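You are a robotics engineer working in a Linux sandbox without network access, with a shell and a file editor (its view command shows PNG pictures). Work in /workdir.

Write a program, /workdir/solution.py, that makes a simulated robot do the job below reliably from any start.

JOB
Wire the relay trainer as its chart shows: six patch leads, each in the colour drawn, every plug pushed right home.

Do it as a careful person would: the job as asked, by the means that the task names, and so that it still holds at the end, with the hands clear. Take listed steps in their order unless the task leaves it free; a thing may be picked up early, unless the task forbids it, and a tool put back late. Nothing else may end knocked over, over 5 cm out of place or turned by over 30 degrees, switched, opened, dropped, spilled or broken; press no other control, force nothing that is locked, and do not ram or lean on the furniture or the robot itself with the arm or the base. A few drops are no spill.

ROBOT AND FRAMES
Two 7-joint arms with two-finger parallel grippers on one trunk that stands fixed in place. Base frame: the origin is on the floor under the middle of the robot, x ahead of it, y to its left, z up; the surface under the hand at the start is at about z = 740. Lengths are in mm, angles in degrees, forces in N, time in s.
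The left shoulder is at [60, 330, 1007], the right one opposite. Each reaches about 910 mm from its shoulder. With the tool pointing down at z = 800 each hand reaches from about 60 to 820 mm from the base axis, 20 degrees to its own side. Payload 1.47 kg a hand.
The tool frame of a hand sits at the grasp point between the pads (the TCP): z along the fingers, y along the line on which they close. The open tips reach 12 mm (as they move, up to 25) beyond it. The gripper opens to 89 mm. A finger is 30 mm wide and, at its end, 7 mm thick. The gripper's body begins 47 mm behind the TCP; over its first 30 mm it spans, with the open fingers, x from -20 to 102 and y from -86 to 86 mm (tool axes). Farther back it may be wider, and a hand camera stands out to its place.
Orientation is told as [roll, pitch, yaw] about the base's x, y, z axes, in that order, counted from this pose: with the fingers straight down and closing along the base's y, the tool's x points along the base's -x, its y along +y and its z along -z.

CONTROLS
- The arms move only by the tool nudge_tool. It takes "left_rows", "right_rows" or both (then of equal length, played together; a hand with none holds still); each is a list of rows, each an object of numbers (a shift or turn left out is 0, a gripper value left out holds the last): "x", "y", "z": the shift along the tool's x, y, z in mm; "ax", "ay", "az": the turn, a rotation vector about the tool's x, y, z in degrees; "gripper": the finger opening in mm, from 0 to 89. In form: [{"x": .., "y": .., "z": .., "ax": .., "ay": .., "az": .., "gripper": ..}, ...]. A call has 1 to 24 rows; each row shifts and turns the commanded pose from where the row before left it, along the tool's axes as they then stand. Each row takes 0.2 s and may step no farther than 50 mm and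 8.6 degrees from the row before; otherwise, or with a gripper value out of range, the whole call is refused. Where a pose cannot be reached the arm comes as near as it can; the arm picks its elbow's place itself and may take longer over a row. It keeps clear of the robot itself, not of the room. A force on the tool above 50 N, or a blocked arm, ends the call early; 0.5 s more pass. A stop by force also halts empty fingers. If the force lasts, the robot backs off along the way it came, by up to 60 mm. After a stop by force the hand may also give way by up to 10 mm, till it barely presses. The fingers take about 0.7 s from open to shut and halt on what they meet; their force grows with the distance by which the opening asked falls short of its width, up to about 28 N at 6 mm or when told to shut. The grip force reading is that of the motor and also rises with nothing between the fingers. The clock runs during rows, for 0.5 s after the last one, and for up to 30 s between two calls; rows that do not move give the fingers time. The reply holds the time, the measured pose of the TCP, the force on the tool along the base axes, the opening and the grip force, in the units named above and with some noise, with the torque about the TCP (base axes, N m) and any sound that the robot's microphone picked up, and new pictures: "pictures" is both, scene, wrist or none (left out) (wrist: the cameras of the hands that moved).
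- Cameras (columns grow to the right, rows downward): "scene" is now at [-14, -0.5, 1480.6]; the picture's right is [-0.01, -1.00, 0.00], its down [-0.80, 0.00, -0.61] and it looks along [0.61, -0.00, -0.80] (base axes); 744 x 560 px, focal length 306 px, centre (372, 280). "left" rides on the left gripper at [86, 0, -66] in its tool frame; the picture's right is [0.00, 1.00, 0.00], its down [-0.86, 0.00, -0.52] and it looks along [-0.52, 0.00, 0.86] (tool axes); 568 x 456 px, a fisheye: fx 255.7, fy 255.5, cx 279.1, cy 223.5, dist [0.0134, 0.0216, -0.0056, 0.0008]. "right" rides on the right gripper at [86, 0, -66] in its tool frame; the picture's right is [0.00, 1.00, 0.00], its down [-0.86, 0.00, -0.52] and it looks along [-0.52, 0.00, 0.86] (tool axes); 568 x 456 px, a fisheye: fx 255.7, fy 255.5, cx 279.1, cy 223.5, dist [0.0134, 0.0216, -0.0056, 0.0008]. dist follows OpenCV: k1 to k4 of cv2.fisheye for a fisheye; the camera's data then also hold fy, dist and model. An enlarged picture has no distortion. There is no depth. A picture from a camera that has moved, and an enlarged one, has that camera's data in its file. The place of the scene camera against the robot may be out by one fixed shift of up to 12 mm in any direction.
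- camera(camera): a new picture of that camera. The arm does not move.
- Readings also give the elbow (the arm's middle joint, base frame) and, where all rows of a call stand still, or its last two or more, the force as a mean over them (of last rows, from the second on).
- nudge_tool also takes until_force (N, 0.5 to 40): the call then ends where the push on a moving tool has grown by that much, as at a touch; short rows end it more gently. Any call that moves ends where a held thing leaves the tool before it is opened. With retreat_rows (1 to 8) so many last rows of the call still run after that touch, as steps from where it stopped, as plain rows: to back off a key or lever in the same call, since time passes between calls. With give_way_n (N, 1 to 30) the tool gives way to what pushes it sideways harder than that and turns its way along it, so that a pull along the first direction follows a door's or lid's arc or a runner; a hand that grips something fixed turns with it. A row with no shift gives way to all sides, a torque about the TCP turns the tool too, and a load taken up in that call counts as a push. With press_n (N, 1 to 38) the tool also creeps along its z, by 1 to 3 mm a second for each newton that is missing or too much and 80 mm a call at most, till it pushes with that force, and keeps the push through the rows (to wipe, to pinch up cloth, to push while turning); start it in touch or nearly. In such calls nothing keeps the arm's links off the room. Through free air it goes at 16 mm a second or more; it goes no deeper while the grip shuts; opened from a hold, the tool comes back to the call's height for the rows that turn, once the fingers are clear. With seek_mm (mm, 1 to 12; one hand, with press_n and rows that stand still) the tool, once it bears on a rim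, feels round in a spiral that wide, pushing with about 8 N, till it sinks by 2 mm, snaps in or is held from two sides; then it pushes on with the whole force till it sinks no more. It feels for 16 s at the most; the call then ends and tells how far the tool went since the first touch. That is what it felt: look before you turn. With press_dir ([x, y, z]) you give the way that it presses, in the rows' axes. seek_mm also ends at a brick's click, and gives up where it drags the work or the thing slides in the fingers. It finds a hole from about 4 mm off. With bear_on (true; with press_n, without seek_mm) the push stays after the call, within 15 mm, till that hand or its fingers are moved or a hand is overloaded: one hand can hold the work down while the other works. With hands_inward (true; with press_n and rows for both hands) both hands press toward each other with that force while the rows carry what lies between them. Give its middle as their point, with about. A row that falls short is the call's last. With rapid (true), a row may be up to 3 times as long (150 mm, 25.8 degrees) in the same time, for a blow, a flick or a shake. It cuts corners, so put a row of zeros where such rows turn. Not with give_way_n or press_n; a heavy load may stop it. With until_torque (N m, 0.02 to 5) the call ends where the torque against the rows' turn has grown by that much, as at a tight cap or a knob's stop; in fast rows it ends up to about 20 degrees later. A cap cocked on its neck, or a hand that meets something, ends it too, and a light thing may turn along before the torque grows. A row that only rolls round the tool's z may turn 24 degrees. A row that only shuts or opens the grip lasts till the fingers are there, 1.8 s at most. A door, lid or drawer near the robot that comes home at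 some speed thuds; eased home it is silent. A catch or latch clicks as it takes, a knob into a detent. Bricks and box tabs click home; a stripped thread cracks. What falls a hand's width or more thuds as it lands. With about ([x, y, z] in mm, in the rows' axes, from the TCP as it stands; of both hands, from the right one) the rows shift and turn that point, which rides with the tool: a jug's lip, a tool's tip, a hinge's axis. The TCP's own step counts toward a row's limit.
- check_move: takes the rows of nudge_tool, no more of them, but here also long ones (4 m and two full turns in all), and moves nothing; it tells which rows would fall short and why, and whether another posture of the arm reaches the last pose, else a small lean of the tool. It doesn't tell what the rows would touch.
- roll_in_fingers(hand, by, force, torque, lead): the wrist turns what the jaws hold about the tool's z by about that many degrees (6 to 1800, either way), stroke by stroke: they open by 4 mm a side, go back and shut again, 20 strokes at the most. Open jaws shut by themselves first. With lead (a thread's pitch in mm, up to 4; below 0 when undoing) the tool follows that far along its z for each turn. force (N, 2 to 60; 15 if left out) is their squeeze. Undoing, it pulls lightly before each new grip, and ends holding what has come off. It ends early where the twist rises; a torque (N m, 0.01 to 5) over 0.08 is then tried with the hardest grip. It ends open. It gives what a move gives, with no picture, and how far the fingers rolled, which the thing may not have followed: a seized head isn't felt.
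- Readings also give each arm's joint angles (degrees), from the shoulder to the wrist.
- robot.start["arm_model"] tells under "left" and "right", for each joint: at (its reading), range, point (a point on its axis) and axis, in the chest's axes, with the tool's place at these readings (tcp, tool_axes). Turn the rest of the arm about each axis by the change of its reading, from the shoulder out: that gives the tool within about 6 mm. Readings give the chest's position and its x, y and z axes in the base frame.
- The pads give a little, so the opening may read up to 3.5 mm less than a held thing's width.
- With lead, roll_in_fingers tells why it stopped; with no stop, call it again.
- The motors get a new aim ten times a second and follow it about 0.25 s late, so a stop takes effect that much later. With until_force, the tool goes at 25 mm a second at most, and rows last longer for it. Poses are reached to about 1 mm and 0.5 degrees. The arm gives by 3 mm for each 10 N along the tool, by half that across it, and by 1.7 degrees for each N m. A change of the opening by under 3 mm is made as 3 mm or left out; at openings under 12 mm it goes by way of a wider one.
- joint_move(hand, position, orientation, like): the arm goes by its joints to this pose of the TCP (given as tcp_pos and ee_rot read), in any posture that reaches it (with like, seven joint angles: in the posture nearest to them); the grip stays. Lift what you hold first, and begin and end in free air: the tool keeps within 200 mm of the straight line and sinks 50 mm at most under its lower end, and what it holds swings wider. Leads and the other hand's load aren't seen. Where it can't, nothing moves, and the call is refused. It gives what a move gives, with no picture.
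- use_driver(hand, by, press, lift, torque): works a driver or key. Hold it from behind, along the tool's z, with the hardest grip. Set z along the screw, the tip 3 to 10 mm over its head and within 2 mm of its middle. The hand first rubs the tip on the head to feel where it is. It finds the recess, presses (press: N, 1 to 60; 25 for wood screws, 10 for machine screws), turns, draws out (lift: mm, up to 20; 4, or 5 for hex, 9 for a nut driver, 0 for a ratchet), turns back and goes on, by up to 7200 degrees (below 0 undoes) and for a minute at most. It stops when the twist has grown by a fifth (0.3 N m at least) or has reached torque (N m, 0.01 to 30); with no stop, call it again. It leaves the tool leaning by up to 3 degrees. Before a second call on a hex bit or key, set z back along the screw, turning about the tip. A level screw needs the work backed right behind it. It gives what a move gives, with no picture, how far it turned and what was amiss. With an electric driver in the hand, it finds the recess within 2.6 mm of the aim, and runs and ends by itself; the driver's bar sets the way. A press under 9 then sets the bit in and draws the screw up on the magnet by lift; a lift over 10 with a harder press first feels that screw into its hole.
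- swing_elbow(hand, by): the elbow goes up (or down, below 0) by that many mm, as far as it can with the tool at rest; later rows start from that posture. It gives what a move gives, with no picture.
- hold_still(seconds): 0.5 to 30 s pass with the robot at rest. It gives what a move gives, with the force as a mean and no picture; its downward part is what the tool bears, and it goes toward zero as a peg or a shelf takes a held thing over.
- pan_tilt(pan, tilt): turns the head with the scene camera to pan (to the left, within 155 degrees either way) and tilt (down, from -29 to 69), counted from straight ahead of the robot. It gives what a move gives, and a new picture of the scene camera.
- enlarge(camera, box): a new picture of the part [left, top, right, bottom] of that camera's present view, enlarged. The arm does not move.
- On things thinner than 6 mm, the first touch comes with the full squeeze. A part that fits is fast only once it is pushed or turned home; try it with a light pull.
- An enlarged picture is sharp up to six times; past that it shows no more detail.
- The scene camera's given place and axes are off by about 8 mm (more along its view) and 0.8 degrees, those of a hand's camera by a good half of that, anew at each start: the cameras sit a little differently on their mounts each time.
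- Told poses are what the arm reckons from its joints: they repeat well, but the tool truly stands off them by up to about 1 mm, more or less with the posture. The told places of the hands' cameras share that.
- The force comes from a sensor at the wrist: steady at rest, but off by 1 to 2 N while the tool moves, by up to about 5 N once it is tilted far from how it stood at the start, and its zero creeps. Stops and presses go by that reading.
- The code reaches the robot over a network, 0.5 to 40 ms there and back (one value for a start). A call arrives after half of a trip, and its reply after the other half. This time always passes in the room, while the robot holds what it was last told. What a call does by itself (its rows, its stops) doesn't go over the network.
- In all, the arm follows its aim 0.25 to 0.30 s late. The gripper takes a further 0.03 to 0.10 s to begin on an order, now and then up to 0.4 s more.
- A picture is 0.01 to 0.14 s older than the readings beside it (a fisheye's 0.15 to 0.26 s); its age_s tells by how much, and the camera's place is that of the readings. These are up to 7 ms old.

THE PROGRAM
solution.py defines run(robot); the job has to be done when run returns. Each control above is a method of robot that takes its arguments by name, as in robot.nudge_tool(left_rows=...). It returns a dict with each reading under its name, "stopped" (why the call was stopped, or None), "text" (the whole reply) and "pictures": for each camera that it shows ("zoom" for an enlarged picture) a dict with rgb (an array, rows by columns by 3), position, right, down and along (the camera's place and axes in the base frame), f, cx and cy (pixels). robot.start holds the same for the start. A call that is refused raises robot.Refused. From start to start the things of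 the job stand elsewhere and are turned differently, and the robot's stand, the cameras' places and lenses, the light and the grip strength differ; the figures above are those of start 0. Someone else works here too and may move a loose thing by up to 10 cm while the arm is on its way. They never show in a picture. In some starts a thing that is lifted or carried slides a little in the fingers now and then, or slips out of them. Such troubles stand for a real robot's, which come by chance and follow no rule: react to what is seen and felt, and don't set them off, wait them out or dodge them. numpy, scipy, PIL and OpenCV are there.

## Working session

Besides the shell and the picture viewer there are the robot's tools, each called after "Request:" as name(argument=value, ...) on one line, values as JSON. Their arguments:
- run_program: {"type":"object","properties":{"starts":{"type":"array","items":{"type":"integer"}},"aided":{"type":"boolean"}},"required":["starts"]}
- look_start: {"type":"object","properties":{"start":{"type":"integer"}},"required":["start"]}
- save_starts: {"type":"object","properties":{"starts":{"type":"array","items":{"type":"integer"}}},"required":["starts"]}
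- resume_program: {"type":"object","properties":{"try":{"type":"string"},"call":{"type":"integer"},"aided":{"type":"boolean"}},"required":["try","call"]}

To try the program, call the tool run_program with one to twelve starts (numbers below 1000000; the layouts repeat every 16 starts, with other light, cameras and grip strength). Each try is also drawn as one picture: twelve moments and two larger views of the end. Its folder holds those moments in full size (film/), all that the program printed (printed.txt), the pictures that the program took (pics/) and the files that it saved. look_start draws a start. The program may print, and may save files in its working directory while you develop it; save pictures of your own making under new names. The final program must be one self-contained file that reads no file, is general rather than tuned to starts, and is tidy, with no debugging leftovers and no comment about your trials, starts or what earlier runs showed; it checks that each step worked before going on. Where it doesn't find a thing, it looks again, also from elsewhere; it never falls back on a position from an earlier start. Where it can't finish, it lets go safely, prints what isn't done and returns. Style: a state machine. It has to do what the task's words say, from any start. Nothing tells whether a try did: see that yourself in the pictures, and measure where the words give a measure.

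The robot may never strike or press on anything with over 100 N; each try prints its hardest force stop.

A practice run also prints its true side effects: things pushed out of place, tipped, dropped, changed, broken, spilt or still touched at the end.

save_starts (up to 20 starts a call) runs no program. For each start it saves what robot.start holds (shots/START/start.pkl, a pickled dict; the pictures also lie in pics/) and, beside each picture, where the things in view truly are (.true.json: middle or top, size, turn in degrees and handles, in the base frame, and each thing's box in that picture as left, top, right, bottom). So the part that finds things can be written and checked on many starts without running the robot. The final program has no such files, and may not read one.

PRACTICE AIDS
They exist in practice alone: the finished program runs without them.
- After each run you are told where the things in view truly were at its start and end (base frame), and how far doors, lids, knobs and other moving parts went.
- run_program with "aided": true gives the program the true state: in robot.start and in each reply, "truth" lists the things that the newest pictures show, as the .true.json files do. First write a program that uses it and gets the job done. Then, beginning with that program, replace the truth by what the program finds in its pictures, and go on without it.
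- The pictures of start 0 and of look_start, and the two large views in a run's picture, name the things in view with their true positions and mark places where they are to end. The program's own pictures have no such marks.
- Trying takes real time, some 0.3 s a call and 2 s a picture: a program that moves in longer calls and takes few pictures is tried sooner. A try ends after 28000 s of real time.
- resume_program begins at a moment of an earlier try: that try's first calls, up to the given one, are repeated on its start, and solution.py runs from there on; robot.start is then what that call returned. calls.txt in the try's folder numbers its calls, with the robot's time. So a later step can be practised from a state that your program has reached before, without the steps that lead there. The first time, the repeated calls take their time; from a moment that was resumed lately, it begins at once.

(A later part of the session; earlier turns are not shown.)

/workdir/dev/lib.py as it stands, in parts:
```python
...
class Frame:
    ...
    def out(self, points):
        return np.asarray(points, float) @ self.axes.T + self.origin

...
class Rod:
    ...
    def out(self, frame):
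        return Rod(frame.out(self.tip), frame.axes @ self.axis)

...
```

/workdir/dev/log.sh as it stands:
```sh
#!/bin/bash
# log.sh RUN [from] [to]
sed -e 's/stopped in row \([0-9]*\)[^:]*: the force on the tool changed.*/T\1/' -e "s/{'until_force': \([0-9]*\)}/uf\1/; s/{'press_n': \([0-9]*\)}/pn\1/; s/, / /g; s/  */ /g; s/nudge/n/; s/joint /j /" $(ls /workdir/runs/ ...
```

Request:
run_program(starts=[12,13,14,15,16,17,18,19,24,25,26,27], aided=true)

```text
start 12: the program ran to its end; ended at 865 s after 504 calls; force stops 3, the hardest at 114 N; side effects: none; picture: runs/020_start12/film.png
truly, at the start (base frame, mm): red patch lead middle [526.0, 399.0, 743.0]; red plug middle [538.0, 276.0, 746.0], turned 57.0 degrees; red plug middle [584.0, 290.0, 746.0], turned 52.0 degrees; red patch lead middle [628.0, -378.0, 743.0]; red plug middle [632.0, -255.0, 746.0], turned 131.0 degrees; red plug middle [679.0, -266.0, 746.0], turned 9.0 degrees; yellow patch lead middle [653.0, 388.0, 743.0]; yellow plug middle [645.0, 264.0, 746.0], turned 150.0 degrees; yellow plug middle [693.0, 271.0, 746.0], turned 106.0 degrees; yellow patch lead middle [743.0, -383.0, 743.0]; yellow plug middle [727.0, -261.0, 746.0], turned 162.0 degrees; yellow plug middle [774.0, -264.0, 746.0], turned 24.0 degrees; blue patch lead middle [814.0, 357.0, 743.0]; blue plug middle [767.0, 243.0, 746.0], turned 17.0 degrees; blue plug middle [814.0, 233.0, 746.0], turned 104.0 degrees; blue patch lead middle [512.0, -380.0, 743.0]
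truly, at the end (base frame, mm): red patch lead middle [620.0, 158.0, 842.0]; red plug middle [586.0, 165.0, 799.0], turned -176.0 degrees; red plug middle [589.0, 60.0, 799.0], turned -91.0 degrees; red patch lead middle [657.0, 44.0, 841.0]; red plug middle [593.0, -41.0, 799.0], turned 28.0 degrees; red plug middle [587.0, 120.0, 799.0], turned -67.0 degrees; yellow patch lead middle [558.0, -33.0, 829.0]; yellow plug middle [591.0, 3.0, 799.0], turned 154.0 degrees; yellow plug middle [527.0, 58.0, 799.0], turned -106.0 degrees; yellow patch lead middle [569.0, -53.0, 826.0]; yellow plug middle [597.0, -137.0, 799.0], turned 25.0 degrees; yellow plug middle [533.0, -87.0, 799.0], turned 1.0 degrees; blue patch lead middle [541.0, 124.0, 822.0]; blue plug middle [524.0, 163.0, 799.0], turned -178.0 degrees; blue plug middle [530.0, 1.0, 799.0], turned -96.0 degrees; blue patch lead middle [524.0, -34.0, 833.0]
home 12 setbacks 0 []

start 13: the program ran to its end; ended at 856 s after 512 calls; force stops 2, the hardest at 119 N; side effects: none; picture: runs/020_start13/film.png
truly, at the start (base frame, mm): red patch lead middle [627.0, 360.0, 743.0]; red plug middle [586.0, 243.0, 746.0], turned 31.0 degrees; red plug middle [634.0, 237.0, 746.0], turned 27.0 degrees; red patch lead middle [727.0, -454.0, 743.0]; red plug middle [677.0, -334.0, 746.0], turned 180.0 degrees; red plug middle [722.0, -339.0, 747.0], turned -53.0 degrees; yellow patch lead middle [719.0, 331.0, 743.0]; yellow plug middle [694.0, 210.0, 746.0], turned 173.0 degrees; yellow plug middle [740.0, 210.0, 747.0], turned -177.0 degrees; yellow patch lead middle [779.0, -417.0, 743.0]; yellow plug middle [771.0, -295.0, 746.0], turned 165.0 degrees; yellow plug middle [819.0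, -300.0, 746.0], turned 168.0 degrees; blue patch lead middle [771.0, 347.0, 743.0]; blue plug middle [782.0, 227.0, 746.0], turned 23.0 degrees; blue plug middle [829.0, 236.0, 746.0], turned 16.0 degrees; blue patch lead middle [589.0, -418.0, 743.0]
truly, at the end (base frame, mm): red patch lead middle [644.0, 92.0, 817.0]; red plug middle [620.0, 108.0, 799.0], turned -172.0 degrees; red plug middle [633.0, 4.0, 799.0], turned -77.0 degrees; red patch lead middle [703.0, 3.0, 849.0]; red plug middle [645.0, -96.0, 799.0], turned 23.0 degrees; red plug middle [625.0, 64.0, 799.0], turned 34.0 degrees; yellow patch lead middle [619.0, -87.0, 838.0]; yellow plug middle [639.0, -52.0, 799.0], turned 153.0 degrees; yellow plug middle [571.0, -4.0, 799.0], turned -95.0 degrees; yellow patch lead middle [645.0, -134.0, 832.0]; yellow plug middle [657.0, -192.0, 799.0], turned 22.0 degrees; yellow plug middle [589.0, -147.0, 799.0], turned -12.0 degrees; blue patch lead middle [637.0, 23.0, 852.0]; blue plug middle [558.0, 101.0, 799.0], turned -6.0 degrees; blue plug middle [578.0, -60.0, 799.0], turned -164.0 degrees; blue patch lead middle [576.0, -87.0, 819.0]
home 12 setbacks 2 []

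start 14: the program ran to its end; ended at 897 s after 535 calls; force stops 1, the hardest at 97 N; side effects: none; picture: runs/020_start14/film.png
truly, at the start (base frame, mm): red patch lead middle [574.0, 221.0, 743.0]; red plug middle [516.0, 112.0, 746.0], turned 23.0 degrees; red plug middle [562.0, 98.0, 746.0], turned 18.0 degrees; red patch lead middle [698.0, -549.0, 745.0]; red plug middle [637.0, -449.0, 746.0], turned -165.0 degrees; red plug middle [680.0, -422.0, 747.0], turned 13.0 degrees; yellow patch lead middle [662.0, 256.0, 743.0]; yellow plug middle [644.0, 134.0, 746.0], turned 146.0 degrees; yellow plug middle [692.0, 137.0, 746.0], turned 102.0 degrees; yellow patch lead middle [738.0, -552.0, 743.0]; yellow plug middle [746.0, -427.0, 746.0], turned 168.0 degrees; yellow plug middle [790.0, -444.0, 746.0], turned -7.0 degrees; blue patch lead middle [756.0, 241.0, 743.0]; blue plug middle [726.0, 122.0, 746.0], turned 25.0 degrees; blue plug middle [773.0, 119.0, 746.0], turned 112.0 degrees; blue patch lead middle [562.0, -507.0, 743.0]
truly, at the end (base frame, mm): red patch lead middle [622.0, -10.0, 838.0]; red plug middle [590.0, 4.0, 799.0], turned 179.0 degrees; red plug middle [585.0, -101.0, 799.0], turned -65.0 degrees; red patch lead middle [577.0, -80.0, 825.0]; red plug middle [588.0, -41.0, 799.0], turned 19.0 degrees; red plug middle [580.0, -202.0, 799.0], turned -53.0 degrees; yellow patch lead middle [574.0, -114.0, 832.0]; yellow plug middle [582.0, -158.0, 799.0], turned 168.0 degrees; yellow plug middle [523.0, -98.0, 799.0], turned 46.0 degrees; yellow patch lead middle [583.0, -314.0, 812.0]; yellow plug middle [576.0, -298.0, 799.0], turned -20.0 degrees; yellow plug middle [516.0, -243.0, 799.0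], turned -161.0 degrees; blue patch lead middle [523.0, -43.0, 815.0]; blue plug middle [528.0, 7.0, 799.0], turned 180.0 degrees; blue plug middle [520.0, -155.0, 799.0], turned -94.0 degrees; blue patch lead middle [557.0, -163.0, 866.0]
home 12 setbacks 1 []

start 15: the program ran to its end; ended at 874 s after 519 calls; force stops 3, the hardest at 113 N; side effects: none; picture: runs/020_start15/film.png
truly, at the start (base frame, mm): red patch lead middle [501.0, 362.0, 743.0]; red plug middle [521.0, 240.0, 746.0], turned 60.0 degrees; red plug middle [566.0, 257.0, 746.0], turned 55.0 degrees; red patch lead middle [637.0, -415.0, 743.0]; red plug middle [626.0, -292.0, 746.0], turned 138.0 degrees; red plug middle [674.0, -297.0, 746.0], turned 17.0 degrees; yellow patch lead middle [683.0, 358.0, 743.0]; yellow plug middle [643.0, 241.0, 746.0], turned 135.0 degrees; yellow plug middle [691.0, 234.0, 746.0], turned 91.0 degrees; yellow patch lead middle [737.0, -406.0, 743.0]; yellow plug middle [716.0, -285.0, 746.0], turned 164.0 degrees; yellow plug middle [764.0, -286.0, 746.0], turned 27.0 degrees; blue patch lead middle [777.0, 333.0, 743.0]; blue plug middle [759.0, 211.0, 746.0], turned 31.0 degrees; blue plug middle [807.0, 213.0, 746.0], turned 118.0 degrees; blue patch lead middle [545.0, -445.0, 743.0]
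truly, at the end (base frame, mm): red patch lead middle [632.0, 88.0, 841.0]; red plug middle [600.0, 98.0, 799.0], turned 175.0 degrees; red plug middle [593.0, -6.0, 799.0], turned -100.0 degrees; red patch lead middle [660.0, -27.0, 851.0]; red plug middle [586.0, -107.0, 799.0], turned 22.0 degrees; red plug middle [597.0, 54.0, 799.0], turned -20.0 degrees; yellow patch lead middle [579.0, -94.0, 826.0]; yellow plug middle [589.0, -63.0, 799.0], turned 150.0 degrees; yellow plug middle [531.0, -2.0, 799.0], turned -180.0 degrees; yellow patch lead middle [587.0, -214.0, 810.0]; yellow plug middle [579.0, -203.0, 799.0], turned -8.0 degrees; yellow plug middle [521.0, -147.0, 799.0], turned -171.0 degrees; blue patch lead middle [542.0, 53.0, 816.0]; blue plug middle [538.0, 103.0, 799.0], turned 176.0 degrees; blue plug middle [527.0, -59.0, 799.0], turned -70.0 degrees; blue patch lead middle [542.0, -81.0, 848.0]
home 12 setbacks 0 []

start 16: the program ran to its end; ended at 841 s after 504 calls; force stops 4, the hardest at 175 N; side effects: none; picture: runs/020_start16/film.png
truly, at the start (base frame, mm): red patch lead middle [422.0, 284.0, 743.0]; red plug middle [436.0, 162.0, 746.0], turned 57.0 degrees; red plug middle [482.0, 176.0, 746.0], turned 52.0 degrees; red patch lead middle [643.0, -383.0, 743.0]; red plug middle [640.0, -260.0, 746.0], turned 134.0 degrees; red plug middle [688.0, -268.0, 746.0], turned 12.0 degrees; yellow patch lead middle [629.0, 383.0, 743.0]; yellow plug middle [599.0, 263.0, 746.0], turned 140.0 degrees; yellow plug middle [647.0, 261.0, 746.0], turned 96.0 degrees; yellow patch lead middle [791.0, -301.0, 743.0]; yellow plug middle [811.0, -180.0, 746.0], turned 144.0 degrees; yellow plug middle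 [856.0, -197.0, 746.0], turned 7.0 degrees; blue patch lead middle [754.0, 401.0, 743.0]; blue plug middle [722.0, 282.0, 746.0], turned 25.0 degrees; blue plug middle [770.0, 279.0, 746.0], turned 111.0 degrees; blue patch lead middle [471.0, -330.0, 743.0]
truly, at the end (base frame, mm): red patch lead middle [692.0, 143.0, 843.0]; red plug middle [627.0, 71.0, 799.0], turned -144.0 degrees; red plug middle [624.0, 176.0, 799.0], turned -16.0 degrees; red patch lead middle [696.0, 51.0, 841.0]; red plug middle [630.0, -30.0, 799.0], turned 29.0 degrees; red plug middle [625.0, 131.0, 799.0], turned -4.0 degrees; yellow patch lead middle [606.0, -21.0, 826.0]; yellow plug middle [628.0, 14.0, 799.0], turned 155.0 degrees; yellow plug middle [565.0, 70.0, 799.0], turned -167.0 degrees; yellow patch lead middle [606.0, -41.0, 823.0]; yellow plug middle [632.0, -126.0, 799.0], turned 15.0 degrees; yellow plug middle [569.0, -75.0, 799.0], turned 0.0 degrees; blue patch lead middle [629.0, 104.0, 857.0]; blue plug middle [566.0, 13.0, 799.0], turned -173.0 degrees; blue plug middle [562.0, 175.0, 799.0], turned 11.0 degrees; blue patch lead middle [571.0, -25.0, 830.0]
home 12 setbacks 0 []

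start 17: the program ran to its end; ended at 971 s after 561 calls; force stops 1, the hardest at 127 N; side effects: none; picture: runs/020_start17/film.png
truly, at the start (base frame, mm): red patch lead middle [517.0, 288.0, 743.0]; red plug middle [528.0, 165.0, 746.0], turned 56.0 degrees; red plug middle [574.0, 179.0, 746.0], turned 51.0 degrees; red patch lead middle [640.0, -442.0, 743.0]; red plug middle [614.0, -321.0, 746.0], turned 146.0 degrees; red plug middle [662.0, -320.0, 746.0], turned 24.0 degrees; yellow patch lead middle [679.0, 283.0, 743.0]; yellow plug middle [622.0, 174.0, 746.0], turned 126.0 degrees; yellow plug middle [668.0, 160.0, 746.0], turned 82.0 degrees; yellow patch lead middle [788.0, -456.0, 743.0]; yellow plug middle [717.0, -356.0, 746.0], turned -171.0 degrees; yellow plug middle [761.0, -336.0, 746.0], turned 52.0 degrees; blue patch lead middle [800.0, 277.0, 743.0]; blue plug middle [726.0, 179.0, 746.0], turned 2.0 degrees; blue plug middle [769.0, 158.0, 746.0], turned 89.0 degrees; blue patch lead middle [469.0, -451.0, 743.0]
truly, at the end (base frame, mm): red patch lead middle [611.0, 70.0, 841.0]; red plug middle [576.0, 76.0, 799.0], turned -177.0 degrees; red plug middle [578.0, -29.0, 799.0], turned -94.0 degrees; red patch lead middle [592.0, -83.0, 815.0]; red plug middle [581.0, -130.0, 799.0], turned 2.0 degrees; red plug middle [577.0, 31.0, 799.0], turned -136.0 degrees; yellow patch lead middle [572.0, -112.0, 814.0]; yellow plug middle [580.0, -86.0, 801.0], turned 142.0 degrees; yellow plug middle [516.0, -31.0, 799.0], turned -170.0 degrees; yellow patch lead middle [591.0, -239.0, 810.0]; yellow plug middle [583.0, -226.0, 799.0], turned -11.0 degrees; yellow plug middle [520.0, -176.0, 799.0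], turned -156.0 degrees; blue patch lead middle [556.0, 1.0, 841.0]; blue plug middle [514.0, 74.0, 799.0], turned -177.0 degrees; blue plug middle [518.0, -88.0, 799.0], turned -114.0 degrees; blue patch lead middle [509.0, -121.0, 815.0]
home 11 setbacks 0 ['Not done: the yellow lead from A1 to S4.']

start 18: the program ran to its end; ended at 893 s after 526 calls; force stops 3, the hardest at 146 N; side effects: none; picture: runs/020_start18/film.png
truly, at the start (base frame, mm): red patch lead middle [455.0, 220.0, 743.0]; red plug middle [450.0, 97.0, 746.0], turned 48.0 degrees; red plug middle [498.0, 105.0, 746.0], turned 44.0 degrees; red patch lead middle [635.0, -444.0, 743.0]; red plug middle [630.0, -321.0, 746.0], turned 139.0 degrees; red plug middle [678.0, -328.0, 746.0], turned 10.0 degrees; yellow patch lead middle [654.0, 303.0, 744.0]; yellow plug middle [612.0, 185.0, 746.0], turned 172.0 degrees; yellow plug middle [661.0, 181.0, 746.0], turned -4.0 degrees; yellow patch lead middle [708.0, -462.0, 743.0]; yellow plug middle [718.0, -339.0, 746.0], turned 143.0 degrees; yellow plug middle [764.0, -352.0, 746.0], turned 12.0 degrees; blue patch lead middle [723.0, 322.0, 744.0]; blue plug middle [707.0, 200.0, 746.0], turned 177.0 degrees; blue plug middle [756.0, 203.0, 746.0], turned 5.0 degrees; blue patch lead middle [502.0, -475.0, 743.0]
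truly, at the end (base frame, mm): red patch lead middle [717.0, 27.0, 842.0]; red plug middle [647.0, -41.0, 799.0], turned -158.0 degrees; red plug middle [653.0, 64.0, 799.0], turned -15.0 degrees; red patch lead middle [715.0, -55.0, 844.0]; red plug middle [642.0, -142.0, 799.0], turned 11.0 degrees; red plug middle [650.0, 19.0, 799.0], turned 25.0 degrees; yellow patch lead middle [611.0, -118.0, 833.0]; yellow plug middle [644.0, -97.0, 799.0], turned 138.0 degrees; yellow plug middle [585.0, -38.0, 799.0], turned -108.0 degrees; yellow patch lead middle [657.0, -159.0, 846.0]; yellow plug middle [637.0, -237.0, 799.0], turned 9.0 degrees; yellow plug middle [578.0, -182.0, 799.0], turned 1.0 degrees; blue patch lead middle [602.0, -32.0, 827.0]; blue plug middle [591.0, 67.0, 799.0], turned 160.0 degrees; blue plug middle [582.0, -94.0, 799.0], turned -153.0 degrees; blue patch lead middle [563.0, -119.0, 812.0]
home 12 setbacks 1 []

start 19: the program ran to its end; ended at 881 s after 516 calls; force stops 4, the hardest at 160 N; side effects: none; picture: runs/020_start19/film.png
truly, at the start (base frame, mm): red patch lead middle [445.0, 242.0, 743.0]; red plug middle [410.0, 123.0, 746.0], turned 34.0 degrees; red plug middle [458.0, 119.0, 746.0], turned 30.0 degrees; red patch lead middle [679.0, -369.0, 743.0]; red plug middle [623.0, -259.0, 746.0], turned 46.0 degrees; red plug middle [669.0, -247.0, 746.0], turned 45.0 degrees; yellow patch lead middle [684.0, 385.0, 743.0]; yellow plug middle [643.0, 269.0, 746.0], turned 134.0 degrees; yellow plug middle [690.0, 262.0, 746.0], turned 91.0 degrees; yellow patch lead middle [743.0, -360.0, 744.0]; yellow plug middle [735.0, -253.0, 747.0], turned 166.0 degrees; yellow plug middle [776.0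, -231.0, 747.0], turned 167.0 degrees; blue patch lead middle [787.0, 403.0, 743.0]; blue plug middle [771.0, 281.0, 746.0], turned 32.0 degrees; blue plug middle [819.0, 284.0, 746.0], turned 118.0 degrees; blue patch lead middle [562.0, -335.0, 743.0]
truly, at the end (base frame, mm): red patch lead middle [662.0, 127.0, 843.0]; red plug middle [598.0, 53.0, 799.0], turned -143.0 degrees; red plug middle [593.0, 158.0, 799.0], turned -14.0 degrees; red patch lead middle [668.0, 34.0, 844.0]; red plug middle [603.0, -48.0, 799.0], turned 24.0 degrees; red plug middle [595.0, 113.0, 799.0], turned -72.0 degrees; yellow patch lead middle [579.0, -44.0, 851.0]; yellow plug middle [601.0, -4.0, 799.0], turned 160.0 degrees; yellow plug middle [536.0, 50.0, 799.0], turned -155.0 degrees; yellow patch lead middle [622.0, -74.0, 835.0]; yellow plug middle [607.0, -144.0, 799.0], turned 16.0 degrees; yellow plug middle [543.0, -95.0, 799.0], turned -59.0 degrees; blue patch lead middle [542.0, 106.0, 817.0]; blue plug middle [531.0, 155.0, 799.0], turned -174.0 degrees; blue plug middle [539.0, -7.0, 799.0], turned -92.0 degrees; blue patch lead middle [533.0, -42.0, 832.0]
home 12 setbacks 0 []

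start 24: the program ran to its end; ended at 856 s after 506 calls; force stops 3, the hardest at 109 N; side effects: none; picture: runs/020_start24/film.png
truly, at the start (base frame, mm): red patch lead middle [595.0, 397.0, 743.0]; red plug middle [516.0, 301.0, 746.0], turned -20.0 degrees; red plug middle [560.0, 279.0, 747.0], turned -171.0 degrees; red patch lead middle [672.0, -375.0, 743.0]; red plug middle [626.0, -260.0, 746.0], turned 159.0 degrees; red plug middle [673.0, -251.0, 746.0], turned 29.0 degrees; yellow patch lead middle [630.0, 387.0, 743.0]; yellow plug middle [603.0, 271.0, 746.0], turned 6.0 degrees; yellow plug middle [654.0, 262.0, 746.0], turned 2.0 degrees; yellow patch lead middle [751.0, -401.0, 743.0]; yellow plug middle [740.0, -278.0, 746.0], turned 153.0 degrees; yellow plug middle [787.0, -283.0, 746.0], turned 21.0 degrees; blue patch lead middle [744.0, 406.0, 743.0]; blue plug middle [727.0, 284.0, 746.0], turned 31.0 degrees; blue plug middle [774.0, 287.0, 746.0], turned 118.0 degrees; blue patch lead middle [545.0, -354.0, 743.0]
truly, at the end (base frame, mm): red patch lead middle [618.0, 157.0, 818.0]; red plug middle [600.0, 164.0, 799.0], turned -180.0 degrees; red plug middle [598.0, 59.0, 799.0], turned -31.0 degrees; red patch lead middle [667.0, 39.0, 840.0]; red plug middle [596.0, -42.0, 799.0], turned 24.0 degrees; red plug middle [599.0, 119.0, 799.0], turned -23.0 degrees; yellow patch lead middle [602.0, -20.0, 824.0]; yellow plug middle [597.0, 2.0, 799.0], turned -24.0 degrees; yellow plug middle [536.0, 60.0, 799.0], turned -171.0 degrees; yellow patch lead middle [606.0, -146.0, 813.0]; yellow plug middle [594.0, -138.0, 799.0], turned 3.0 degrees; yellow plug middle [533.0, -84.0, 799.0], turned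 -157.0 degrees; blue patch lead middle [552.0, 126.0, 820.0]; blue plug middle [538.0, 165.0, 799.0], turned -176.0 degrees; blue plug middle [535.0, 4.0, 799.0], turned -97.0 degrees; blue patch lead middle [528.0, -31.0, 832.0]
home 12 setbacks 1 []

start 25: the program ran to its end; ended at 1438 s after 1051 calls; force stops 2, the hardest at 133 N; side effects: none; picture: runs/020_start25/film.png
truly, at the start (base frame, mm): red patch lead middle [549.0, 305.0, 743.0]; red plug middle [559.0, 182.0, 746.0], turned 55.0 degrees; red plug middle [605.0, 195.0, 746.0], turned 51.0 degrees; red patch lead middle [703.0, -448.0, 743.0]; red plug middle [678.0, -335.0, 746.0], turned 179.0 degrees; red plug middle [725.0, -320.0, 746.0], turned -179.0 degrees; yellow patch lead middle [741.0, 314.0, 743.0]; yellow plug middle [678.0, 208.0, 746.0], turned 123.0 degrees; yellow plug middle [723.0, 192.0, 746.0], turned 80.0 degrees; yellow patch lead middle [855.0, -421.0, 743.0]; yellow plug middle [784.0, -320.0, 746.0], turned -171.0 degrees; yellow plug middle [828.0, -301.0, 746.0], turned 52.0 degrees; blue patch lead middle [855.0, 291.0, 743.0]; blue plug middle [826.0, 171.0, 746.0], turned 26.0 degrees; blue plug middle [874.0, 169.0, 746.0], turned 113.0 degrees; blue patch lead middle [643.0, -476.0, 743.0]
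truly, at the end (base frame, mm): red patch lead middle [580.0, 42.0, 818.0]; red plug middle [558.0, 58.0, 799.0], turned -177.0 degrees; red plug middle [563.0, -47.0, 799.0], turned -60.0 degrees; red patch lead middle [632.0, -55.0, 833.0]; red plug middle [568.0, -148.0, 799.0], turned 7.0 degrees; red plug middle [560.0, 13.0, 799.0], turned 29.0 degrees; yellow patch lead middle [547.0, -138.0, 824.0]; yellow plug middle [565.0, -104.0, 799.0], turned 155.0 degrees; yellow plug middle [501.0, -50.0, 799.0], turned -165.0 degrees; yellow patch lead middle [817.0, -403.0, 743.0]; yellow plug middle [680.0, -416.0, 747.0], turned -57.0 degrees; yellow plug middle [826.0, -261.0, 747.0], turned 10.0 degrees; blue patch lead middle [459.0, -3.0, 802.0]; blue plug middle [496.0, 55.0, 799.0], turned -170.0 degrees; blue plug middle [504.0, -106.0, 799.0], turned -67.0 degrees; blue patch lead middle [681.0, -403.0, 753.0]
home 8 setbacks 64 ['Stuck: a yellow plug cannot be got at.', 'Stuck: a yellow plug cannot be got at.', 'Stuck: a blue plug cannot be got at.', 'Stuck: a blue plug does not lie still.', 'Stuck: a yellow plug is not to be found.', 'Stuck: a yellow plug cannot be got at.', 'Stuck: a blue plug is not to be found.', 'Stuck: a blue plug cannot be picked up.', 'Not done: the yellow lead from X1 to 14.', 'Not done: the blue lead from -2 to X2.']

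start 26: the program ran to its end; ended at 830 s after 497 calls; force stops 3, the hardest at 128 N; side effects: none; picture: runs/020_start26/film.png
truly, at the start (base frame, mm): red patch lead middle [428.0, 263.0, 743.0]; red plug middle [413.0, 141.0, 746.0], turned 44.0 degrees; red plug middle [460.0, 144.0, 746.0], turned 39.0 degrees; red patch lead middle [652.0, -411.0, 743.0]; red plug middle [627.0, -290.0, 746.0], turned 145.0 degrees; red plug middle [675.0, -290.0, 746.0], turned 23.0 degrees; yellow patch lead middle [705.0, 319.0, 743.0]; yellow plug middle [631.0, 219.0, 746.0], turned 118.0 degrees; yellow plug middle [675.0, 199.0, 746.0], turned 74.0 degrees; yellow patch lead middle [787.0, -397.0, 743.0]; yellow plug middle [727.0, -289.0, 746.0], turned -177.0 degrees; yellow plug middle [773.0, -275.0, 746.0], turned 45.0 degrees; blue patch lead middle [804.0, 311.0, 743.0]; blue plug middle [766.0, 194.0, 746.0], turned 21.0 degrees; blue plug middle [814.0, 188.0, 746.0], turned 108.0 degrees; blue patch lead middle [472.0, -402.0, 743.0]
truly, at the end (base frame, mm): red patch lead middle [683.0, 60.0, 845.0]; red plug middle [612.0, -5.0, 799.0], turned -150.0 degrees; red plug middle [620.0, 100.0, 799.0], turned -21.0 degrees; red patch lead middle [631.0, -13.0, 828.0]; red plug middle [604.0, -105.0, 799.0], turned 23.0 degrees; red plug middle [616.0, 55.0, 799.0], turned -11.0 degrees; yellow patch lead middle [572.0, -97.0, 841.0]; yellow plug middle [607.0, -61.0, 799.0], turned 139.0 degrees; yellow plug middle [550.0, 0.0, 799.0], turned -160.0 degrees; yellow patch lead middle [579.0, -115.0, 829.0]; yellow plug middle [596.0, -201.0, 799.0], turned 15.0 degrees; yellow plug middle [538.0, -144.0, 799.0],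 turned -4.0 degrees; blue patch lead middle [555.0, 57.0, 818.0]; blue plug middle [558.0, 105.0, 799.0], turned 178.0 degrees; blue plug middle [545.0, -57.0, 799.0], turned -67.0 degrees; blue patch lead middle [529.0, -88.0, 814.0]
home 12 setbacks 0 []

start 27: the program ran to its end; ended at 911 s after 538 calls; force stops 1, the hardest at 109 N; side effects: none; picture: runs/020_start27/film.png
truly, at the start (base frame, mm): red patch lead middle [621.0, 227.0, 743.0]; red plug middle [560.0, 120.0, 746.0], turned 21.0 degrees; red plug middle [606.0, 105.0, 746.0], turned 17.0 degrees; red patch lead middle [721.0, -507.0, 743.0]; red plug middle [697.0, -385.0, 746.0], turned 144.0 degrees; red plug middle [745.0, -386.0, 746.0], turned 22.0 degrees; yellow patch lead middle [725.0, 232.0, 744.0]; yellow plug middle [666.0, 122.0, 746.0], turned 156.0 degrees; yellow plug middle [708.0, 112.0, 746.0], turned 162.0 degrees; yellow patch lead middle [823.0, -500.0, 743.0]; yellow plug middle [802.0, -378.0, 746.0], turned 164.0 degrees; yellow plug middle [850.0, -379.0, 746.0], turned 26.0 degrees; blue patch lead middle [786.0, 220.0, 743.0]; blue plug middle [753.0, 101.0, 746.0], turned -2.0 degrees; blue plug middle [802.0, 97.0, 746.0], turned 92.0 degrees; blue patch lead middle [551.0, -498.0, 743.0]
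truly, at the end (base frame, mm): red patch lead middle [700.0, -50.0, 837.0]; red plug middle [634.0, 6.0, 799.0], turned -173.0 degrees; red plug middle [641.0, -99.0, 799.0], turned -74.0 degrees; red patch lead middle [696.0, -113.0, 863.0]; red plug middle [637.0, -39.0, 799.0], turned 9.0 degrees; red plug middle [648.0, -200.0, 799.0], turned -45.0 degrees; yellow patch lead middle [618.0, -189.0, 828.0]; yellow plug middle [645.0, -156.0, 799.0], turned 147.0 degrees; yellow plug middle [579.0, -103.0, 799.0], turned -167.0 degrees; yellow patch lead middle [680.0, -226.0, 848.0]; yellow plug middle [655.0, -295.0, 799.0], turned 7.0 degrees; yellow plug middle [590.0, -248.0, 799.0], turned 4.0 degrees; blue patch lead middle [589.0, -43.0, 829.0]; blue plug middle [572.0, 1.0, 799.0], turned -180.0 degrees; blue plug middle [583.0, -160.0, 799.0], turned -59.0 degrees; blue patch lead middle [575.0, -154.0, 820.0]
home 12 setbacks 0 []
```

```bash
cd /workdir/dev; for k in 12 13 14 15 16 17 18 19 24 25 26 27; do echo "== $k"; grep -nE 'limit|blocked|overload|above' /workdir/runs/020_start$k/log.txt | cut -c1-260; done
```

```text
== 12
166:   #160 nudge r t270 [578.2, -49.5, 816.0] F[0.9, -0.1, -0.3] w24.0      stopped in row 1 (right hand): the force on the tool passed its limit at 57 N (the readings are from after the stop); the commande
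208:   #195 nudge r t325 [572.3, 113.9, 816.2] F[-3.6, -1.1, 0.0] w24.0      stopped in row 1 (right hand): the force on the tool passed its limit at 114 N (the readings are from after the stop); the command
352:   #308 nudge l t525 [578.3, 9.3, 816.5] F[0.0, -1.1, 0.7] w24.0      stopped in row 1 (left hand): the force on the tool passed its limit at 102 N (the readings are from after the stop); the commande
== 13
213:   #200 nudge r t324 [609.8, 56.9, 816.2] F[-0.6, -0.1, 1.4] w24.0      stopped in row 1 (right hand): the force on the tool passed its limit at 111 N (the readings are from after the stop); the command
363:   #317 nudge l t530 [626.0, -45.8, 816.4] F[0.4, -0.9, 0.3] w24.0      stopped in row 1 (left hand): the force on the tool passed its limit at 119 N (the readings are from after the stop); the commande
== 14
169:   #163 nudge r t267 [572.5, -46.7, 814.7] F[-0.1, 0.7, 0.7] w23.9      stopped in row 1 (right hand): the force on the tool passed its limit at 97 N (the readings are from after the stop); the commande
== 15
170:   #164 nudge r t273 [570.1, -113.9, 816.0] F[0.2, -0.2, 0.8] w23.9      stopped in row 2 (right hand): the force on the tool passed its limit at 81 N (the readings are from after the stop); the commande
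212:   #199 nudge r t325 [582.0, 46.3, 815.6] F[-0.4, -0.2, 0.3] w23.9      stopped in row 1 (right hand): the force on the tool passed its limit at 109 N (the readings are from after the stop); the command
364:   #320 nudge l t538 [576.0, -55.9, 817.7] F[-0.1, 0.5, 0.1] w23.9      stopped in row 2 (left hand): the force on the tool passed its limit at 113 N (the readings are from after the stop); the commande
== 16
69:   #83 nudge r t129 [613.4, 62.4, 818.0] F[0.2, 0.1, 0.1] w23.9      stopped in row 1 (right hand): the force on the tool passed its limit at 175 N (the readings are from after the stop); the command
164:   #159 nudge r t260 [615.7, -36.9, 814.2] F[-0.6, -0.7, 2.2] w23.9      stopped in row 1 (right hand): the force on the tool passed its limit at 82 N (the readings are from after the stop); the commande
206:   #194 nudge r t314 [612.8, 124.6, 817.2] F[0.5, 0.1, 0.2] w23.9      stopped in row 1 (right hand): the force on the tool passed its limit at 145 N (the readings are from after the stop); the command
352:   #309 nudge l t515 [615.5, 20.9, 817.0] F[0.0, 0.0, 0.0] w23.9      stopped in row 2 (left hand): the force on the tool passed its limit at 115 N (the readings are from after the stop); the commande
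490:   #422 nudge r t702 [548.3, 125.9, 810.5] F[0.6, 0.3, 0.4] w23.9      stopped in row 2 (right hand): the arm was blocked (forearm on something outside); the commanded pose is now the measured one
== 17
356:   #312 nudge l t536 [570.3, -80.3, 812.4] F[0.8, 0.7, 2.0] w23.9      stopped in row 1 (left hand): the force on the tool passed its limit at 127 N (the readings are from after the stop); the commande
== 18
164:   #159 nudge r t260 [626.9, -145.5, 816.4] F[-1.5, -0.9, 0.8] w23.9      stopped in row 1 (right hand): the force on the tool passed its limit at 104 N (the readings are from after the stop); the command
206:   #194 nudge r t314 [637.7, 12.9, 816.6] F[-1.7, -0.3, 1.2] w23.9      stopped in row 1 (right hand): the force on the tool passed its limit at 129 N (the readings are from after the stop); the command
348:   #305 nudge l t513 [632.9, -90.5, 814.4] F[-0.2, -0.1, 0.7] w23.9      stopped in row 1 (left hand): the force on the tool passed its limit at 146 N (the readings are from after the stop); the commande
== 19
69:   #83 nudge r t133 [584.8, 43.8, 819.0] F[-0.4, 2.7, -0.3] w24.0      stopped in row 1 (right hand): the force on the tool passed its limit at 160 N (the readings are from after the stop); the command
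164:   #159 nudge r t266 [588.5, -57.0, 817.2] F[-1.1, 2.9, 0.8] w24.0      stopped in row 2 (right hand): the force on the tool passed its limit at 107 N (the readings are from after the stop); the command
207:   #195 nudge r t323 [581.3, 105.0, 816.8] F[0.1, 3.2, 0.0] w24.0      stopped in row 1 (right hand): the force on the tool passed its limit at 122 N (the readings are from after the stop); the command
360:   #317 nudge l t538 [587.3, 2.2, 813.8] F[-0.6, -0.2, 1.4] w24.0      stopped in row 2 (left hand): the force on the tool passed its limit at 69 N (the readings are from after the stop); the commanded
== 24
163:   #157 nudge r t259 [581.5, -46.8, 814.9] F[0.0, 0.2, 0.4] w24.0      stopped in row 1 (right hand): the force on the tool passed its limit at 100 N (the readings are from after the stop); the command
206:   #193 nudge r t319 [585.8, 115.2, 815.5] F[-0.7, -0.3, 1.2] w24.0      stopped in row 1 (right hand): the force on the tool passed its limit at 87 N (the readings are from after the stop); the commande
357:   #311 nudge l t521 [583.7, 8.9, 815.5] F[2.4, -2.1, 0.8] w24.0      stopped in row 1 (left hand): the force on the tool passed its limit at 109 N (the readings are from after the stop); the commande
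== 25
210:   #197 nudge r t322 [627.5, 14.0, 815.6] F[0.4, -0.7, 1.6] w24.1      stopped in row 1 (right hand): the force on the tool passed its limit at 131 N (the readings are from after the stop); the command
470:   #479 nudge l t673 [637.2, -90.6, 816.5] F[-1.9, 0.0, 0.9] w24.1      stopped in row 1 (left hand): the force on the tool passed its limit at 133 N (the readings are from after the stop); the commande
== 26
162:   #157 nudge r t256 [589.2, -111.9, 814.9] F[-1.5, -0.4, 0.1] w24.1      stopped in row 1 (right hand): the force on the tool passed its limit at 92 N (the readings are from after the stop); the commande
205:   #193 nudge r t310 [602.4, 50.4, 818.2] F[-1.3, -0.6, 0.0] w24.1      stopped in row 1 (right hand): the force on the tool passed its limit at 128 N (the readings are from after the stop); the command
348:   #305 nudge l t508 [592.8, -53.6, 817.4] F[-0.3, 0.4, -0.2] w24.1      stopped in row 2 (left hand): the force on the tool passed its limit at 109 N (the readings are from after the stop); the commande
== 27
165:   #157 nudge r t257 [623.6, -43.4, 814.4] F[-0.3, -0.7, 0.3] w24.0      stopped in row 1 (right hand): the force on the tool passed its limit at 109 N (the readings are from after the stop); the command
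353:   #307 nudge l t519 [638.4, -152.1, 834.7] F[-2.6, 0.2, 2.2] w6.1  {'press_n': 38}    stopped in row 6 (left hand): the arm was blocked; the commanded pose is now the measured one
356:   #310 nudge l t525 [637.6, -151.4, 833.7] F[-1.9, -0.3, 2.1] w6.1  {'press_n': 38}    stopped in row 6 (left hand): the arm was blocked; the commanded pose is now the measured one
387:   #333 nudge r t564 [626.6, -157.2, 810.4] F[-0.7, -0.7, -0.4] w24.0      stopped in row 2 (right hand): the arm was blocked (hand on something outside); the commanded pose is now the measured one
```

```bash
cd /workdir/dev; ls /workdir/runs/020_start16 | head -20; grep -n 'stopped' /workdir/runs/020_start16/calls.txt | head; head -5 /workdir/runs/020_start16/calls.txt | cut -c1-200
```

```text
calls.txt
film
film.png
log.txt
p003_find_trainer.pkl
p006_calibrate.pkl
p009_calibrate.pkl
p012_calibrate.pkl
p015_calibrate.pkl
p018_calibrate.pkl
p021_calibrate.pkl
p026_calibrate.pkl
p029_calibrate.pkl
p032_calibrate.pkl
p035_calibrate.pkl
p038_calibrate.pkl
p041_calibrate.pkl
p044_read_chart.pkl
p045_read_chart.pkl
p046_read_chart.pkl
1 3.0 s joint_move
2 5.8 s joint_move
3 5.8 s camera
4 9.2 s joint_move
5 10.2 s hold_still
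```

```bash
cd /workdir/dev; W=190 ./log.sh 020_start16 40 75; echo; W=190 ./log.sh 020_start16 150 168;  echo;  W=190 ./log.sh 020_start16 100 120; sed -n 69p /workdir/runs/020_start16/log.txt
```

```text
> hoist 
 #61 n r t92 [407.2 142.0 1184.8] F[-0.1 0.0 -0.6] w12.7 
 hang True [ 407.2 142. 1184.8] S3 [ 48. 14. 5. 68. 2. 83. -14.]
 #62 n r t96 [350.9 62.3 1183.9] F[0.0 -0.2 -0.2] w12.7 
 hang True [ 350.9 62.3 1183.9] S3 [ 47. -7. 4. 93. 5. 80. -16.]
 #63 n r t99 [400.8 54.9 1074.6] F[-0.2 0.0 0.0] w12.7 
 landing mid[399.9 104. 746.1] az172 el0
> carry 
 #64 j r t101 [480.8 66.7 967.5] F[0.0 -0.1 -0.2] w12.7 [43 3 3 133 22 2 -24] 2 
 #65 j r t103 [561.0 78.5 860.9] F[0.1 0.2 -0.2] w12.7 [43 42 2 124 16 -57 -5] 0 
> aim 
 measure_held_plug mid[-4.1 0.7 25.5] az180 el19 share 0.92
 held [-32. 0.8 35.2] [-0.945 0.005 0.328] now mid[580.8 89.5 848.4] az-137 el-89 target [626.9 70.6 785.1]
 truth [580.0 90.0 851.0] 1 est-truth [ 0.8 -0.5 -2.6]
> start_plug 
 #70 n r t109 [594.8 51.9 835.2] F[0.0 -0.2 -0.2] w12.7 d-7.9 
 #71 n r t111 [594.6 52.2 825.7] F[-0.4 -0.2 0.8] w12.7 d1.3 uf3 T7
 #72 n r t112 [607.4 58.9 829.8] F[-0.1 0.1 -0.3] w12.7 d-3.6 
 #73 n r t114 [607.5 59.1 820.4] F[0.0 0.1 2.2] w12.7 d5.8 uf3 
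 #74 n r t116 [607.5 59.3 813.5] F[-0.1 0.4 6.6] w12.7 d12.6 pn9 
> seat_plug 
 #75 n r t118 [607.5 59.3 813.5] F[0.2 0.1 0.1] w23.7 
 #76 n r t119 [618.7 65.0 840.7] F[-0.3 -0.3 0.1] w23.7 
 #77 n r t120 [618.8 66.2 847.8] F[-0.2 0.1 0.1] w23.7 
 #78 n r t121 [618.8 66.2 847.7] F[-0.1 0.1 0.1] w5.7 
 #79 n r t123 [620.3 67.2 846.3] F[-1.1 -1.1 10.3] w5.7 pn12 
 #80 n r t124 [619.5 66.9 841.8] F[-1.5 -0.7 20.5] w5.7 pn22 ['heard: snap'] 
 #81 n r t126 [619.2 66.7 835.6] F[-1.3 -1.1 28.1] w6.0 pn30 
 #82 n r t128 [618.2 66.0 834.6] F[-1.1 -1.1 37.0] w6.0 pn38 
 #83 n r t129 [613.4 62.4 818.0] F[0.2 0.1 0.1] w23.9 stopped in row 1 (right hand): the force on the tool passed its limit at 175 N (the readings are from after the stop); the command
 #84 n r t132 [538.4 17.5 892.3] F[-0.2 -0.3 0.1] w23.9 
 home S3 True bias [0.4 0.2 0. ]
> choose 
> find_plug ('red' '+1' 'mid[399.9 104. 746.1] az172 el0')
 #85 j r t134 [459.0 -291.2 946.6] F[-0.2 -0.1 0.0] w23.9 [1 -31 5 166 -7 8 -4] 1 
 #86 j r t136 [379.3 -600.4 999.9] F[0.1 0.0 -0.1] w23.9 [-39 -11 -1 123 0 68 -40] 1 

 #146 n r t241 [595.9 -45.7 833.4] F[0.2 0.1 -0.1] w12.7 d-6.7 
 #147 n r t243 [595.8 -45.5 825.9] F[0.2 0.2 0.4] w12.7 d0.4 uf3 T7
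 #148 n r t244 [609.0 -39.0 829.7] F[0.3 -0.4 -0.3] w12.7 d-3.3 
 #149 n r t246 [609.8 -39.4 821.8] F[1.0 -0.1 0.0] w12.7 d4.7 uf3 T6
 #150 n r t248 [610.4 -39.2 815.9] F[0.2 -1.0 5.5] w12.7 d10.6 pn9 
> seat_plug 
 #151 n r t249 [610.3 -39.2 815.8] F[0.1 0.2 0.0] w23.7 
 #152 n r t250 [621.9 -33.8 845.0] F[0.0 0.0 0.0] w23.7 
 #153 n r t251 [623.3 -34.6 848.6] F[0.0 0.1 -0.1] w23.7 
 #154 n r t253 [623.1 -34.4 848.6] F[-0.1 0.1 -0.1] w5.7 
 #155 n r t254 [623.2 -33.3 847.2] F[-0.2 0.1 11.0] w5.7 pn12 
 #156 n r t256 [622.9 -33.4 844.5] F[-1.3 -0.3 18.7] w6.0 pn22 
 #157 n r t258 [621.7 -33.5 836.1] F[-2.4 -1.4 28.7] w6.0 pn30 ['heard: snap'] 
 #158 n r t260 [620.8 -34.3 834.7] F[0.1 -0.4 36.1] w6.0 pn38 
 #159 n r t260 [615.7 -36.9 814.2] F[-0.6 -0.7 2.2] w23.9 stopped in row 1 (right hand): the force on the tool passed its limit at 82 N (the readings are from after the stop); the commande
 #160 n r t263 [538.6 -75.3 889.8] F[0.2 -0.4 0.3] w20.8 
 home 11 True bias [1.1 0.1 0. ]
> choose 
> find_plug ('red' '+2' 'mid[391.2 53.2 746.1] az161 el0')

 #108 n l t169 [590.1 174.0 826.2] F[0.1 0.0 0.1] w12.7 d-1.9 uf3 T6
 #109 n l t170 [603.0 175.4 830.5] F[-0.2 -0.2 -0.4] w12.7 d-3.8 
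 #110 n l t172 [604.1 175.6 821.3] F[1.1 -0.3 -1.0] w12.7 d5.4 uf3 T6
 #111 n l t174 [604.0 175.5 814.9] F[-2.5 0.6 8.0] w12.7 d11.8 pn9 
> seat_plug 
 #112 n l t176 [603.9 175.5 814.9] F[-0.1 -0.1 0.0] w23.7 
 #113 n l t177 [615.1 175.4 842.2] F[0.1 0.0 -0.2] w23.7 
 #114 n l t178 [615.2 174.6 847.7] F[0.0 -0.1 -0.4] w23.7 
 #115 n l t179 [615.2 174.7 847.7] F[0.1 0.0 -0.5] w5.7 
 #116 n l t181 [617.1 174.8 846.6] F[-0.9 0.5 12.3] w5.7 pn12 
 #117 n l t183 [616.1 175.4 840.6] F[-2.5 1.4 18.4] w5.7 pn22 ['heard: snap'] 
 #118 n l t184 [615.8 175.9 835.8] F[-2.5 1.0 28.9] w6.0 pn30 
 #119 n l t186 [614.7 176.1 834.9] F[-1.3 0.2 37.7] w6.0 pn38 
 #120 n l t188 [609.2 178.4 810.0] F[0.1 -0.2 -0.2] w23.9 
 #121 n l t190 [522.2 175.2 886.8] F[0.2 -0.2 -0.1] w23.9 
 home +1 True bias [0.4 0.6 0. ]
> choose 
> reach_plug ('red' '+2' 'mid[ 641.7 -260. 746.1] az79 el-0')
 #122 j l t194 [450.9 387.6 943.8] F[0.1 -0.1 -0.2] w23.9 [-10 -32 4 166 24 10 -27] 1 
 #123 j l t196 [379.6 600.3 1000.5] F[0.0 0.0 -0.2] w23.9 [-38 -11 -2 123 0 68 -40] 2 
 #124 j r t199 [639.7 -270.4 852.8] F[0.1 -0.2 -0.1] w23.9 [3 27 -4 103 29 50 82] 1 
   #83 nudge r t129 [613.4, 62.4, 818.0] F[0.2, 0.1, 0.1] w23.9      stopped in row 1 (right hand): the force on the tool passed its limit at 175 N (the readings are from after the stop); the command
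```

```bash
cd /workdir/dev; cat > e28.py <<'EOF'
import re,glob,numpy as np
pat=re.compile(r'#(\d+) nudge (\w) t\d+ \[([^\]]*)\] F\[([^\]]*)\] w([\d.]+)(.*)')
def rows(f):
    for l in open(f):
        m=pat.search(l)
        if m:
            pn=re.search(r"press_n': (\d+)",m[6])
            yield dict(n=int(m[1]),h=m[2],p=np.array(eval(m[3])),F=np.array(eval(m[4])),w=float(m[5]),pn=pn and int(pn[1]),rest=m[6])
if __name__=='__main__':
    D=[]
    for f in sorted(glob.glob('/workdir/runs/020_*/log.txt')):
        R=list(rows(f))
        for a,b in zip(R,R[1:]):
            if a['pn']==38 and b['pn'] is None and b['n']==a['n']+1: D.append((a['F'][2],a['p'][2]-b['p'][2],np.hypot(*(a['p']-b['p'])[:2]),'stopped' in b['rest']))
    D=np.array(D); ok=D[D[:,3]==0]
    print(len(D),len(ok),'drop',np.percentile(ok[:,1],[0,5,25,50,75,95,100]).round(1),'side',np.percentile(ok[:,2],[50,95,100]).round(1),'F',np.percentile(ok[:,0],[0,50,100]))
    print('018 unload')
    for f in sorted(glob.glob('/workdir/runs/018_*/log.txt')):
        R=list(rows(f)); out=[]
        for a,b,c in zip(R,R[1:],R[2:]):
            if b['pn']==2: out.append(f"{a['pn']}:{b['p'][2]-a['p'][2]:.1f}/{b['F'][2]:.0f}/{c['p'][2]-b['p'][2]:.0f}")
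        print(f.split('/')[-2][4:],' '.join(out))
EOF
python3 e28.py; for k in 3 11; do grep -nE -B4 -A2 'limit' /workdir/runs/018_start*/log.txt | cut -c20-175 | head -40; break; done
```

```text
144 112 drop [ 0.  11.  22.  23.7 26.3 27.5 27.7] side [5.5 7.  8. ] F [ 2.1 37.3 39.9]
018 unload
start0 22:0.1/3/-3 22:-0.1/4/-1 22:-0.3/3/-2 30:0.0/4/-2 38:0.3/4/-2 22:-0.1/3/-1 30:0.2/3/-2 30:-0.1/4/-2 12:0.2/3/-1 30:0.1/3/-2 30:0.2/3/-1 22:-0.1/3/-1
start1 30:0.1/3/-1 22:-0.1/3/-2 30:0.1/2/-2 30:0.1/3/0 30:0.1/2/-1 22:-0.3/3/0 12:0.0/2/-2 22:-0.1/3/0 22:-0.2/3/-2 22:-0.2/3/-3 22:0.0/3/-1 30:-0.3/3/-2
start10 22:-0.3/2/0 22:-0.5/3/-1 30:0.2/3/-0 30:0.1/3/-2 12:0.1/3/-2 30:0.0/3/-2 22:-0.1/2/-2 22:0.0/2/-2 12:0.0/2/-1 30:0.0/2/-2 22:-0.1/4/-2 30:0.0/2/-1
start11 12:0.0/3/-1 22:0.3/3/-2 22:0.1/3/-2 30:0.1/3/-1 22:0.0/2/-1 22:0.0/3/-2 22:-0.1/3/-2 22:0.3/3/-1 22:-0.3/3/-1 30:0.4/4/-1 22:0.2/2/-0
start2 38:0.2/3/0 30:0.1/4/-2 22:0.1/2/-2 12:-0.1/3/-2 30:0.1/3/-2 22:0.0/3/-2 30:0.1/4/-1 22:-0.4/3/-3 22:0.2/3/-0 22:0.2/4/-1 30:0.2/4/-2 12:0.0/3/-1
start3 38:0.2/3/-3 22:-0.2/3/-1 22:0.1/3/-2 30:0.1/3/-3 30:0.2/3/-3 30:0.1/3/-2 30:1.9/4/-2 22:0.1/2/-2 22:-0.2/4/-0 30:0.1/2/-2 22:0.4/2/-0 30:0.4/4/-1
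start4 22:-0.1/4/-0 22:0.2/2/-1 30:0.3/4/-1 30:0.1/4/-2 38:0.3/4/-1 22:0.0/3/0 12:0.0/2/-1 22:0.2/5/-1 30:0.1/4/-1 30:0.2/4/-1 22:-0.2/3/0 22:0.2/2/-0
start5 30:0.0/4/-2 22:0.0/3/-2 22:0.0/4/-2 22:-0.1/3/-1 30:-0.1/4/-3 22:0.1/5/0 22:0.0/2/-0 22:0.1/3/-1 22:0.1/3/-1 22:0.1/3/-1 22:0.0/2/-3 30:0.2/3/-2
start6 38:0.4/3/-3 30:0.1/3/-2 12:0.2/1/-3 12:0.0/2/-0 22:-0.4/2/-0 12:0.1/4/-0 22:0.0/3/-2 12:0.0/2/-3 22:0.1/1/-2 12:0.0/3/0 30:0.1/3/-1 22:0.2/2/0
start7 22:0.1/3/-1 22:-0.5/1/-0 22:0.2/2/-1 12:-0.1/2/-1 22:0.0/3/-2 30:0.1/3/-2 30:0.2/4/0 22:0.0/3/-2 22:-0.1/3/-1 30:0.1/3/-2 22:-0.1/3/-1 22:0.1/3/-1
start8 22:0.0/4/-0 22:-0.1/4/-1 30:0.1/4/-2 22:0.0/4/-1 30:0.1/4/-1 22:0.0/2/-0 30:0.1/4/-1 22:-0.1/2/-0 22:0.0/2/0 22:0.1/4/-0 22:0.0/2/-0 22:0.1/2/-1
start9 30:0.0/3/-2 22:0.1/3/-2 30:0.1/3/0 22:0.0/2/-3 30:0.1/3/0 22:-0.1/2/-1 12:-0.2/3/-2 12:-0.1/2/-2 30:0.1/3/0 30:0.1/3/-1 30:0.0/3/-2
tart1/log.txt-194-   #147 nudge r t263 [557.2, 23.8, 817.2] F[1.7, -0.6, -1.5] w23.7      
tart1/log.txt-195-   #148 nudge r t264 [568.3, 26.8, 845.0] F[1.5, -0.9, -1.6] w23.7      
tart1/log.txt-196-   #149 nudge r t265 [569.3, 27.9, 849.6] F[1.0, -0.5, -3.0] w23.7      
tart1/log.txt-197-   #150 nudge r t266 [570.1, 27.6, 850.7] F[1.6, -0.3, -1.7] w5.6      
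tart1/log.txt:198:   #151 nudge r t268 [567.6, 27.4, 844.6] F[-0.7, -1.5, -1.8] w6.0  {'press_n': 12}    stopped in row 6 (right hand): the force on the too
tart1/log.txt-199-   #152 nudge r t270 [566.7, 27.3, 841.7] F[-0.5, -2.4, 16.3] w6.0  {'press_n': 22}    
tart1/log.txt-200-   #153 nudge r t271 [565.4, 26.5, 836.9] F[0.0, -1.5, 27.7] w6.0  {'press_n': 30}   ['heard: snap'] 

tart6/log.txt-188-   #141 nudge r t248 [647.5, -38.3, 830.3] F[1.7, -1.8, -2.3] w12.7 d-4.2     
tart6/log.txt-189-   #142 nudge r t250 [646.9, -38.5, 825.4] F[1.8, -1.8, -1.7] w12.7 d0.7 {'until_force': 3}    stopped in row 5 (right hand): the force on
tart6/log.txt-190-   #143 nudge r t251 [644.7, -38.4, 829.6] F[1.6, -1.8, -2.5] w12.7 d-3.5     
tart6/log.txt-191-   #144 nudge r t253 [645.1, -38.4, 820.1] F[2.4, -2.1, -1.5] w12.7 d5.9 {'until_force': 3}    stopped in row 6 (right hand): the force on
tart6/log.txt:192:   #145 nudge r t255 [644.9, -38.4, 811.8] F[3.9, -1.5, -3.0] w12.7 d14.2 {'press_n': 9}    stopped in row 7 (right hand): the force on th
tart6/log.txt-193-> seat_plug 
tart6/log.txt-194-   #146 nudge r t256 [644.8, -38.5, 811.6] F[2.0, -1.8, -1.9] w23.9      
```

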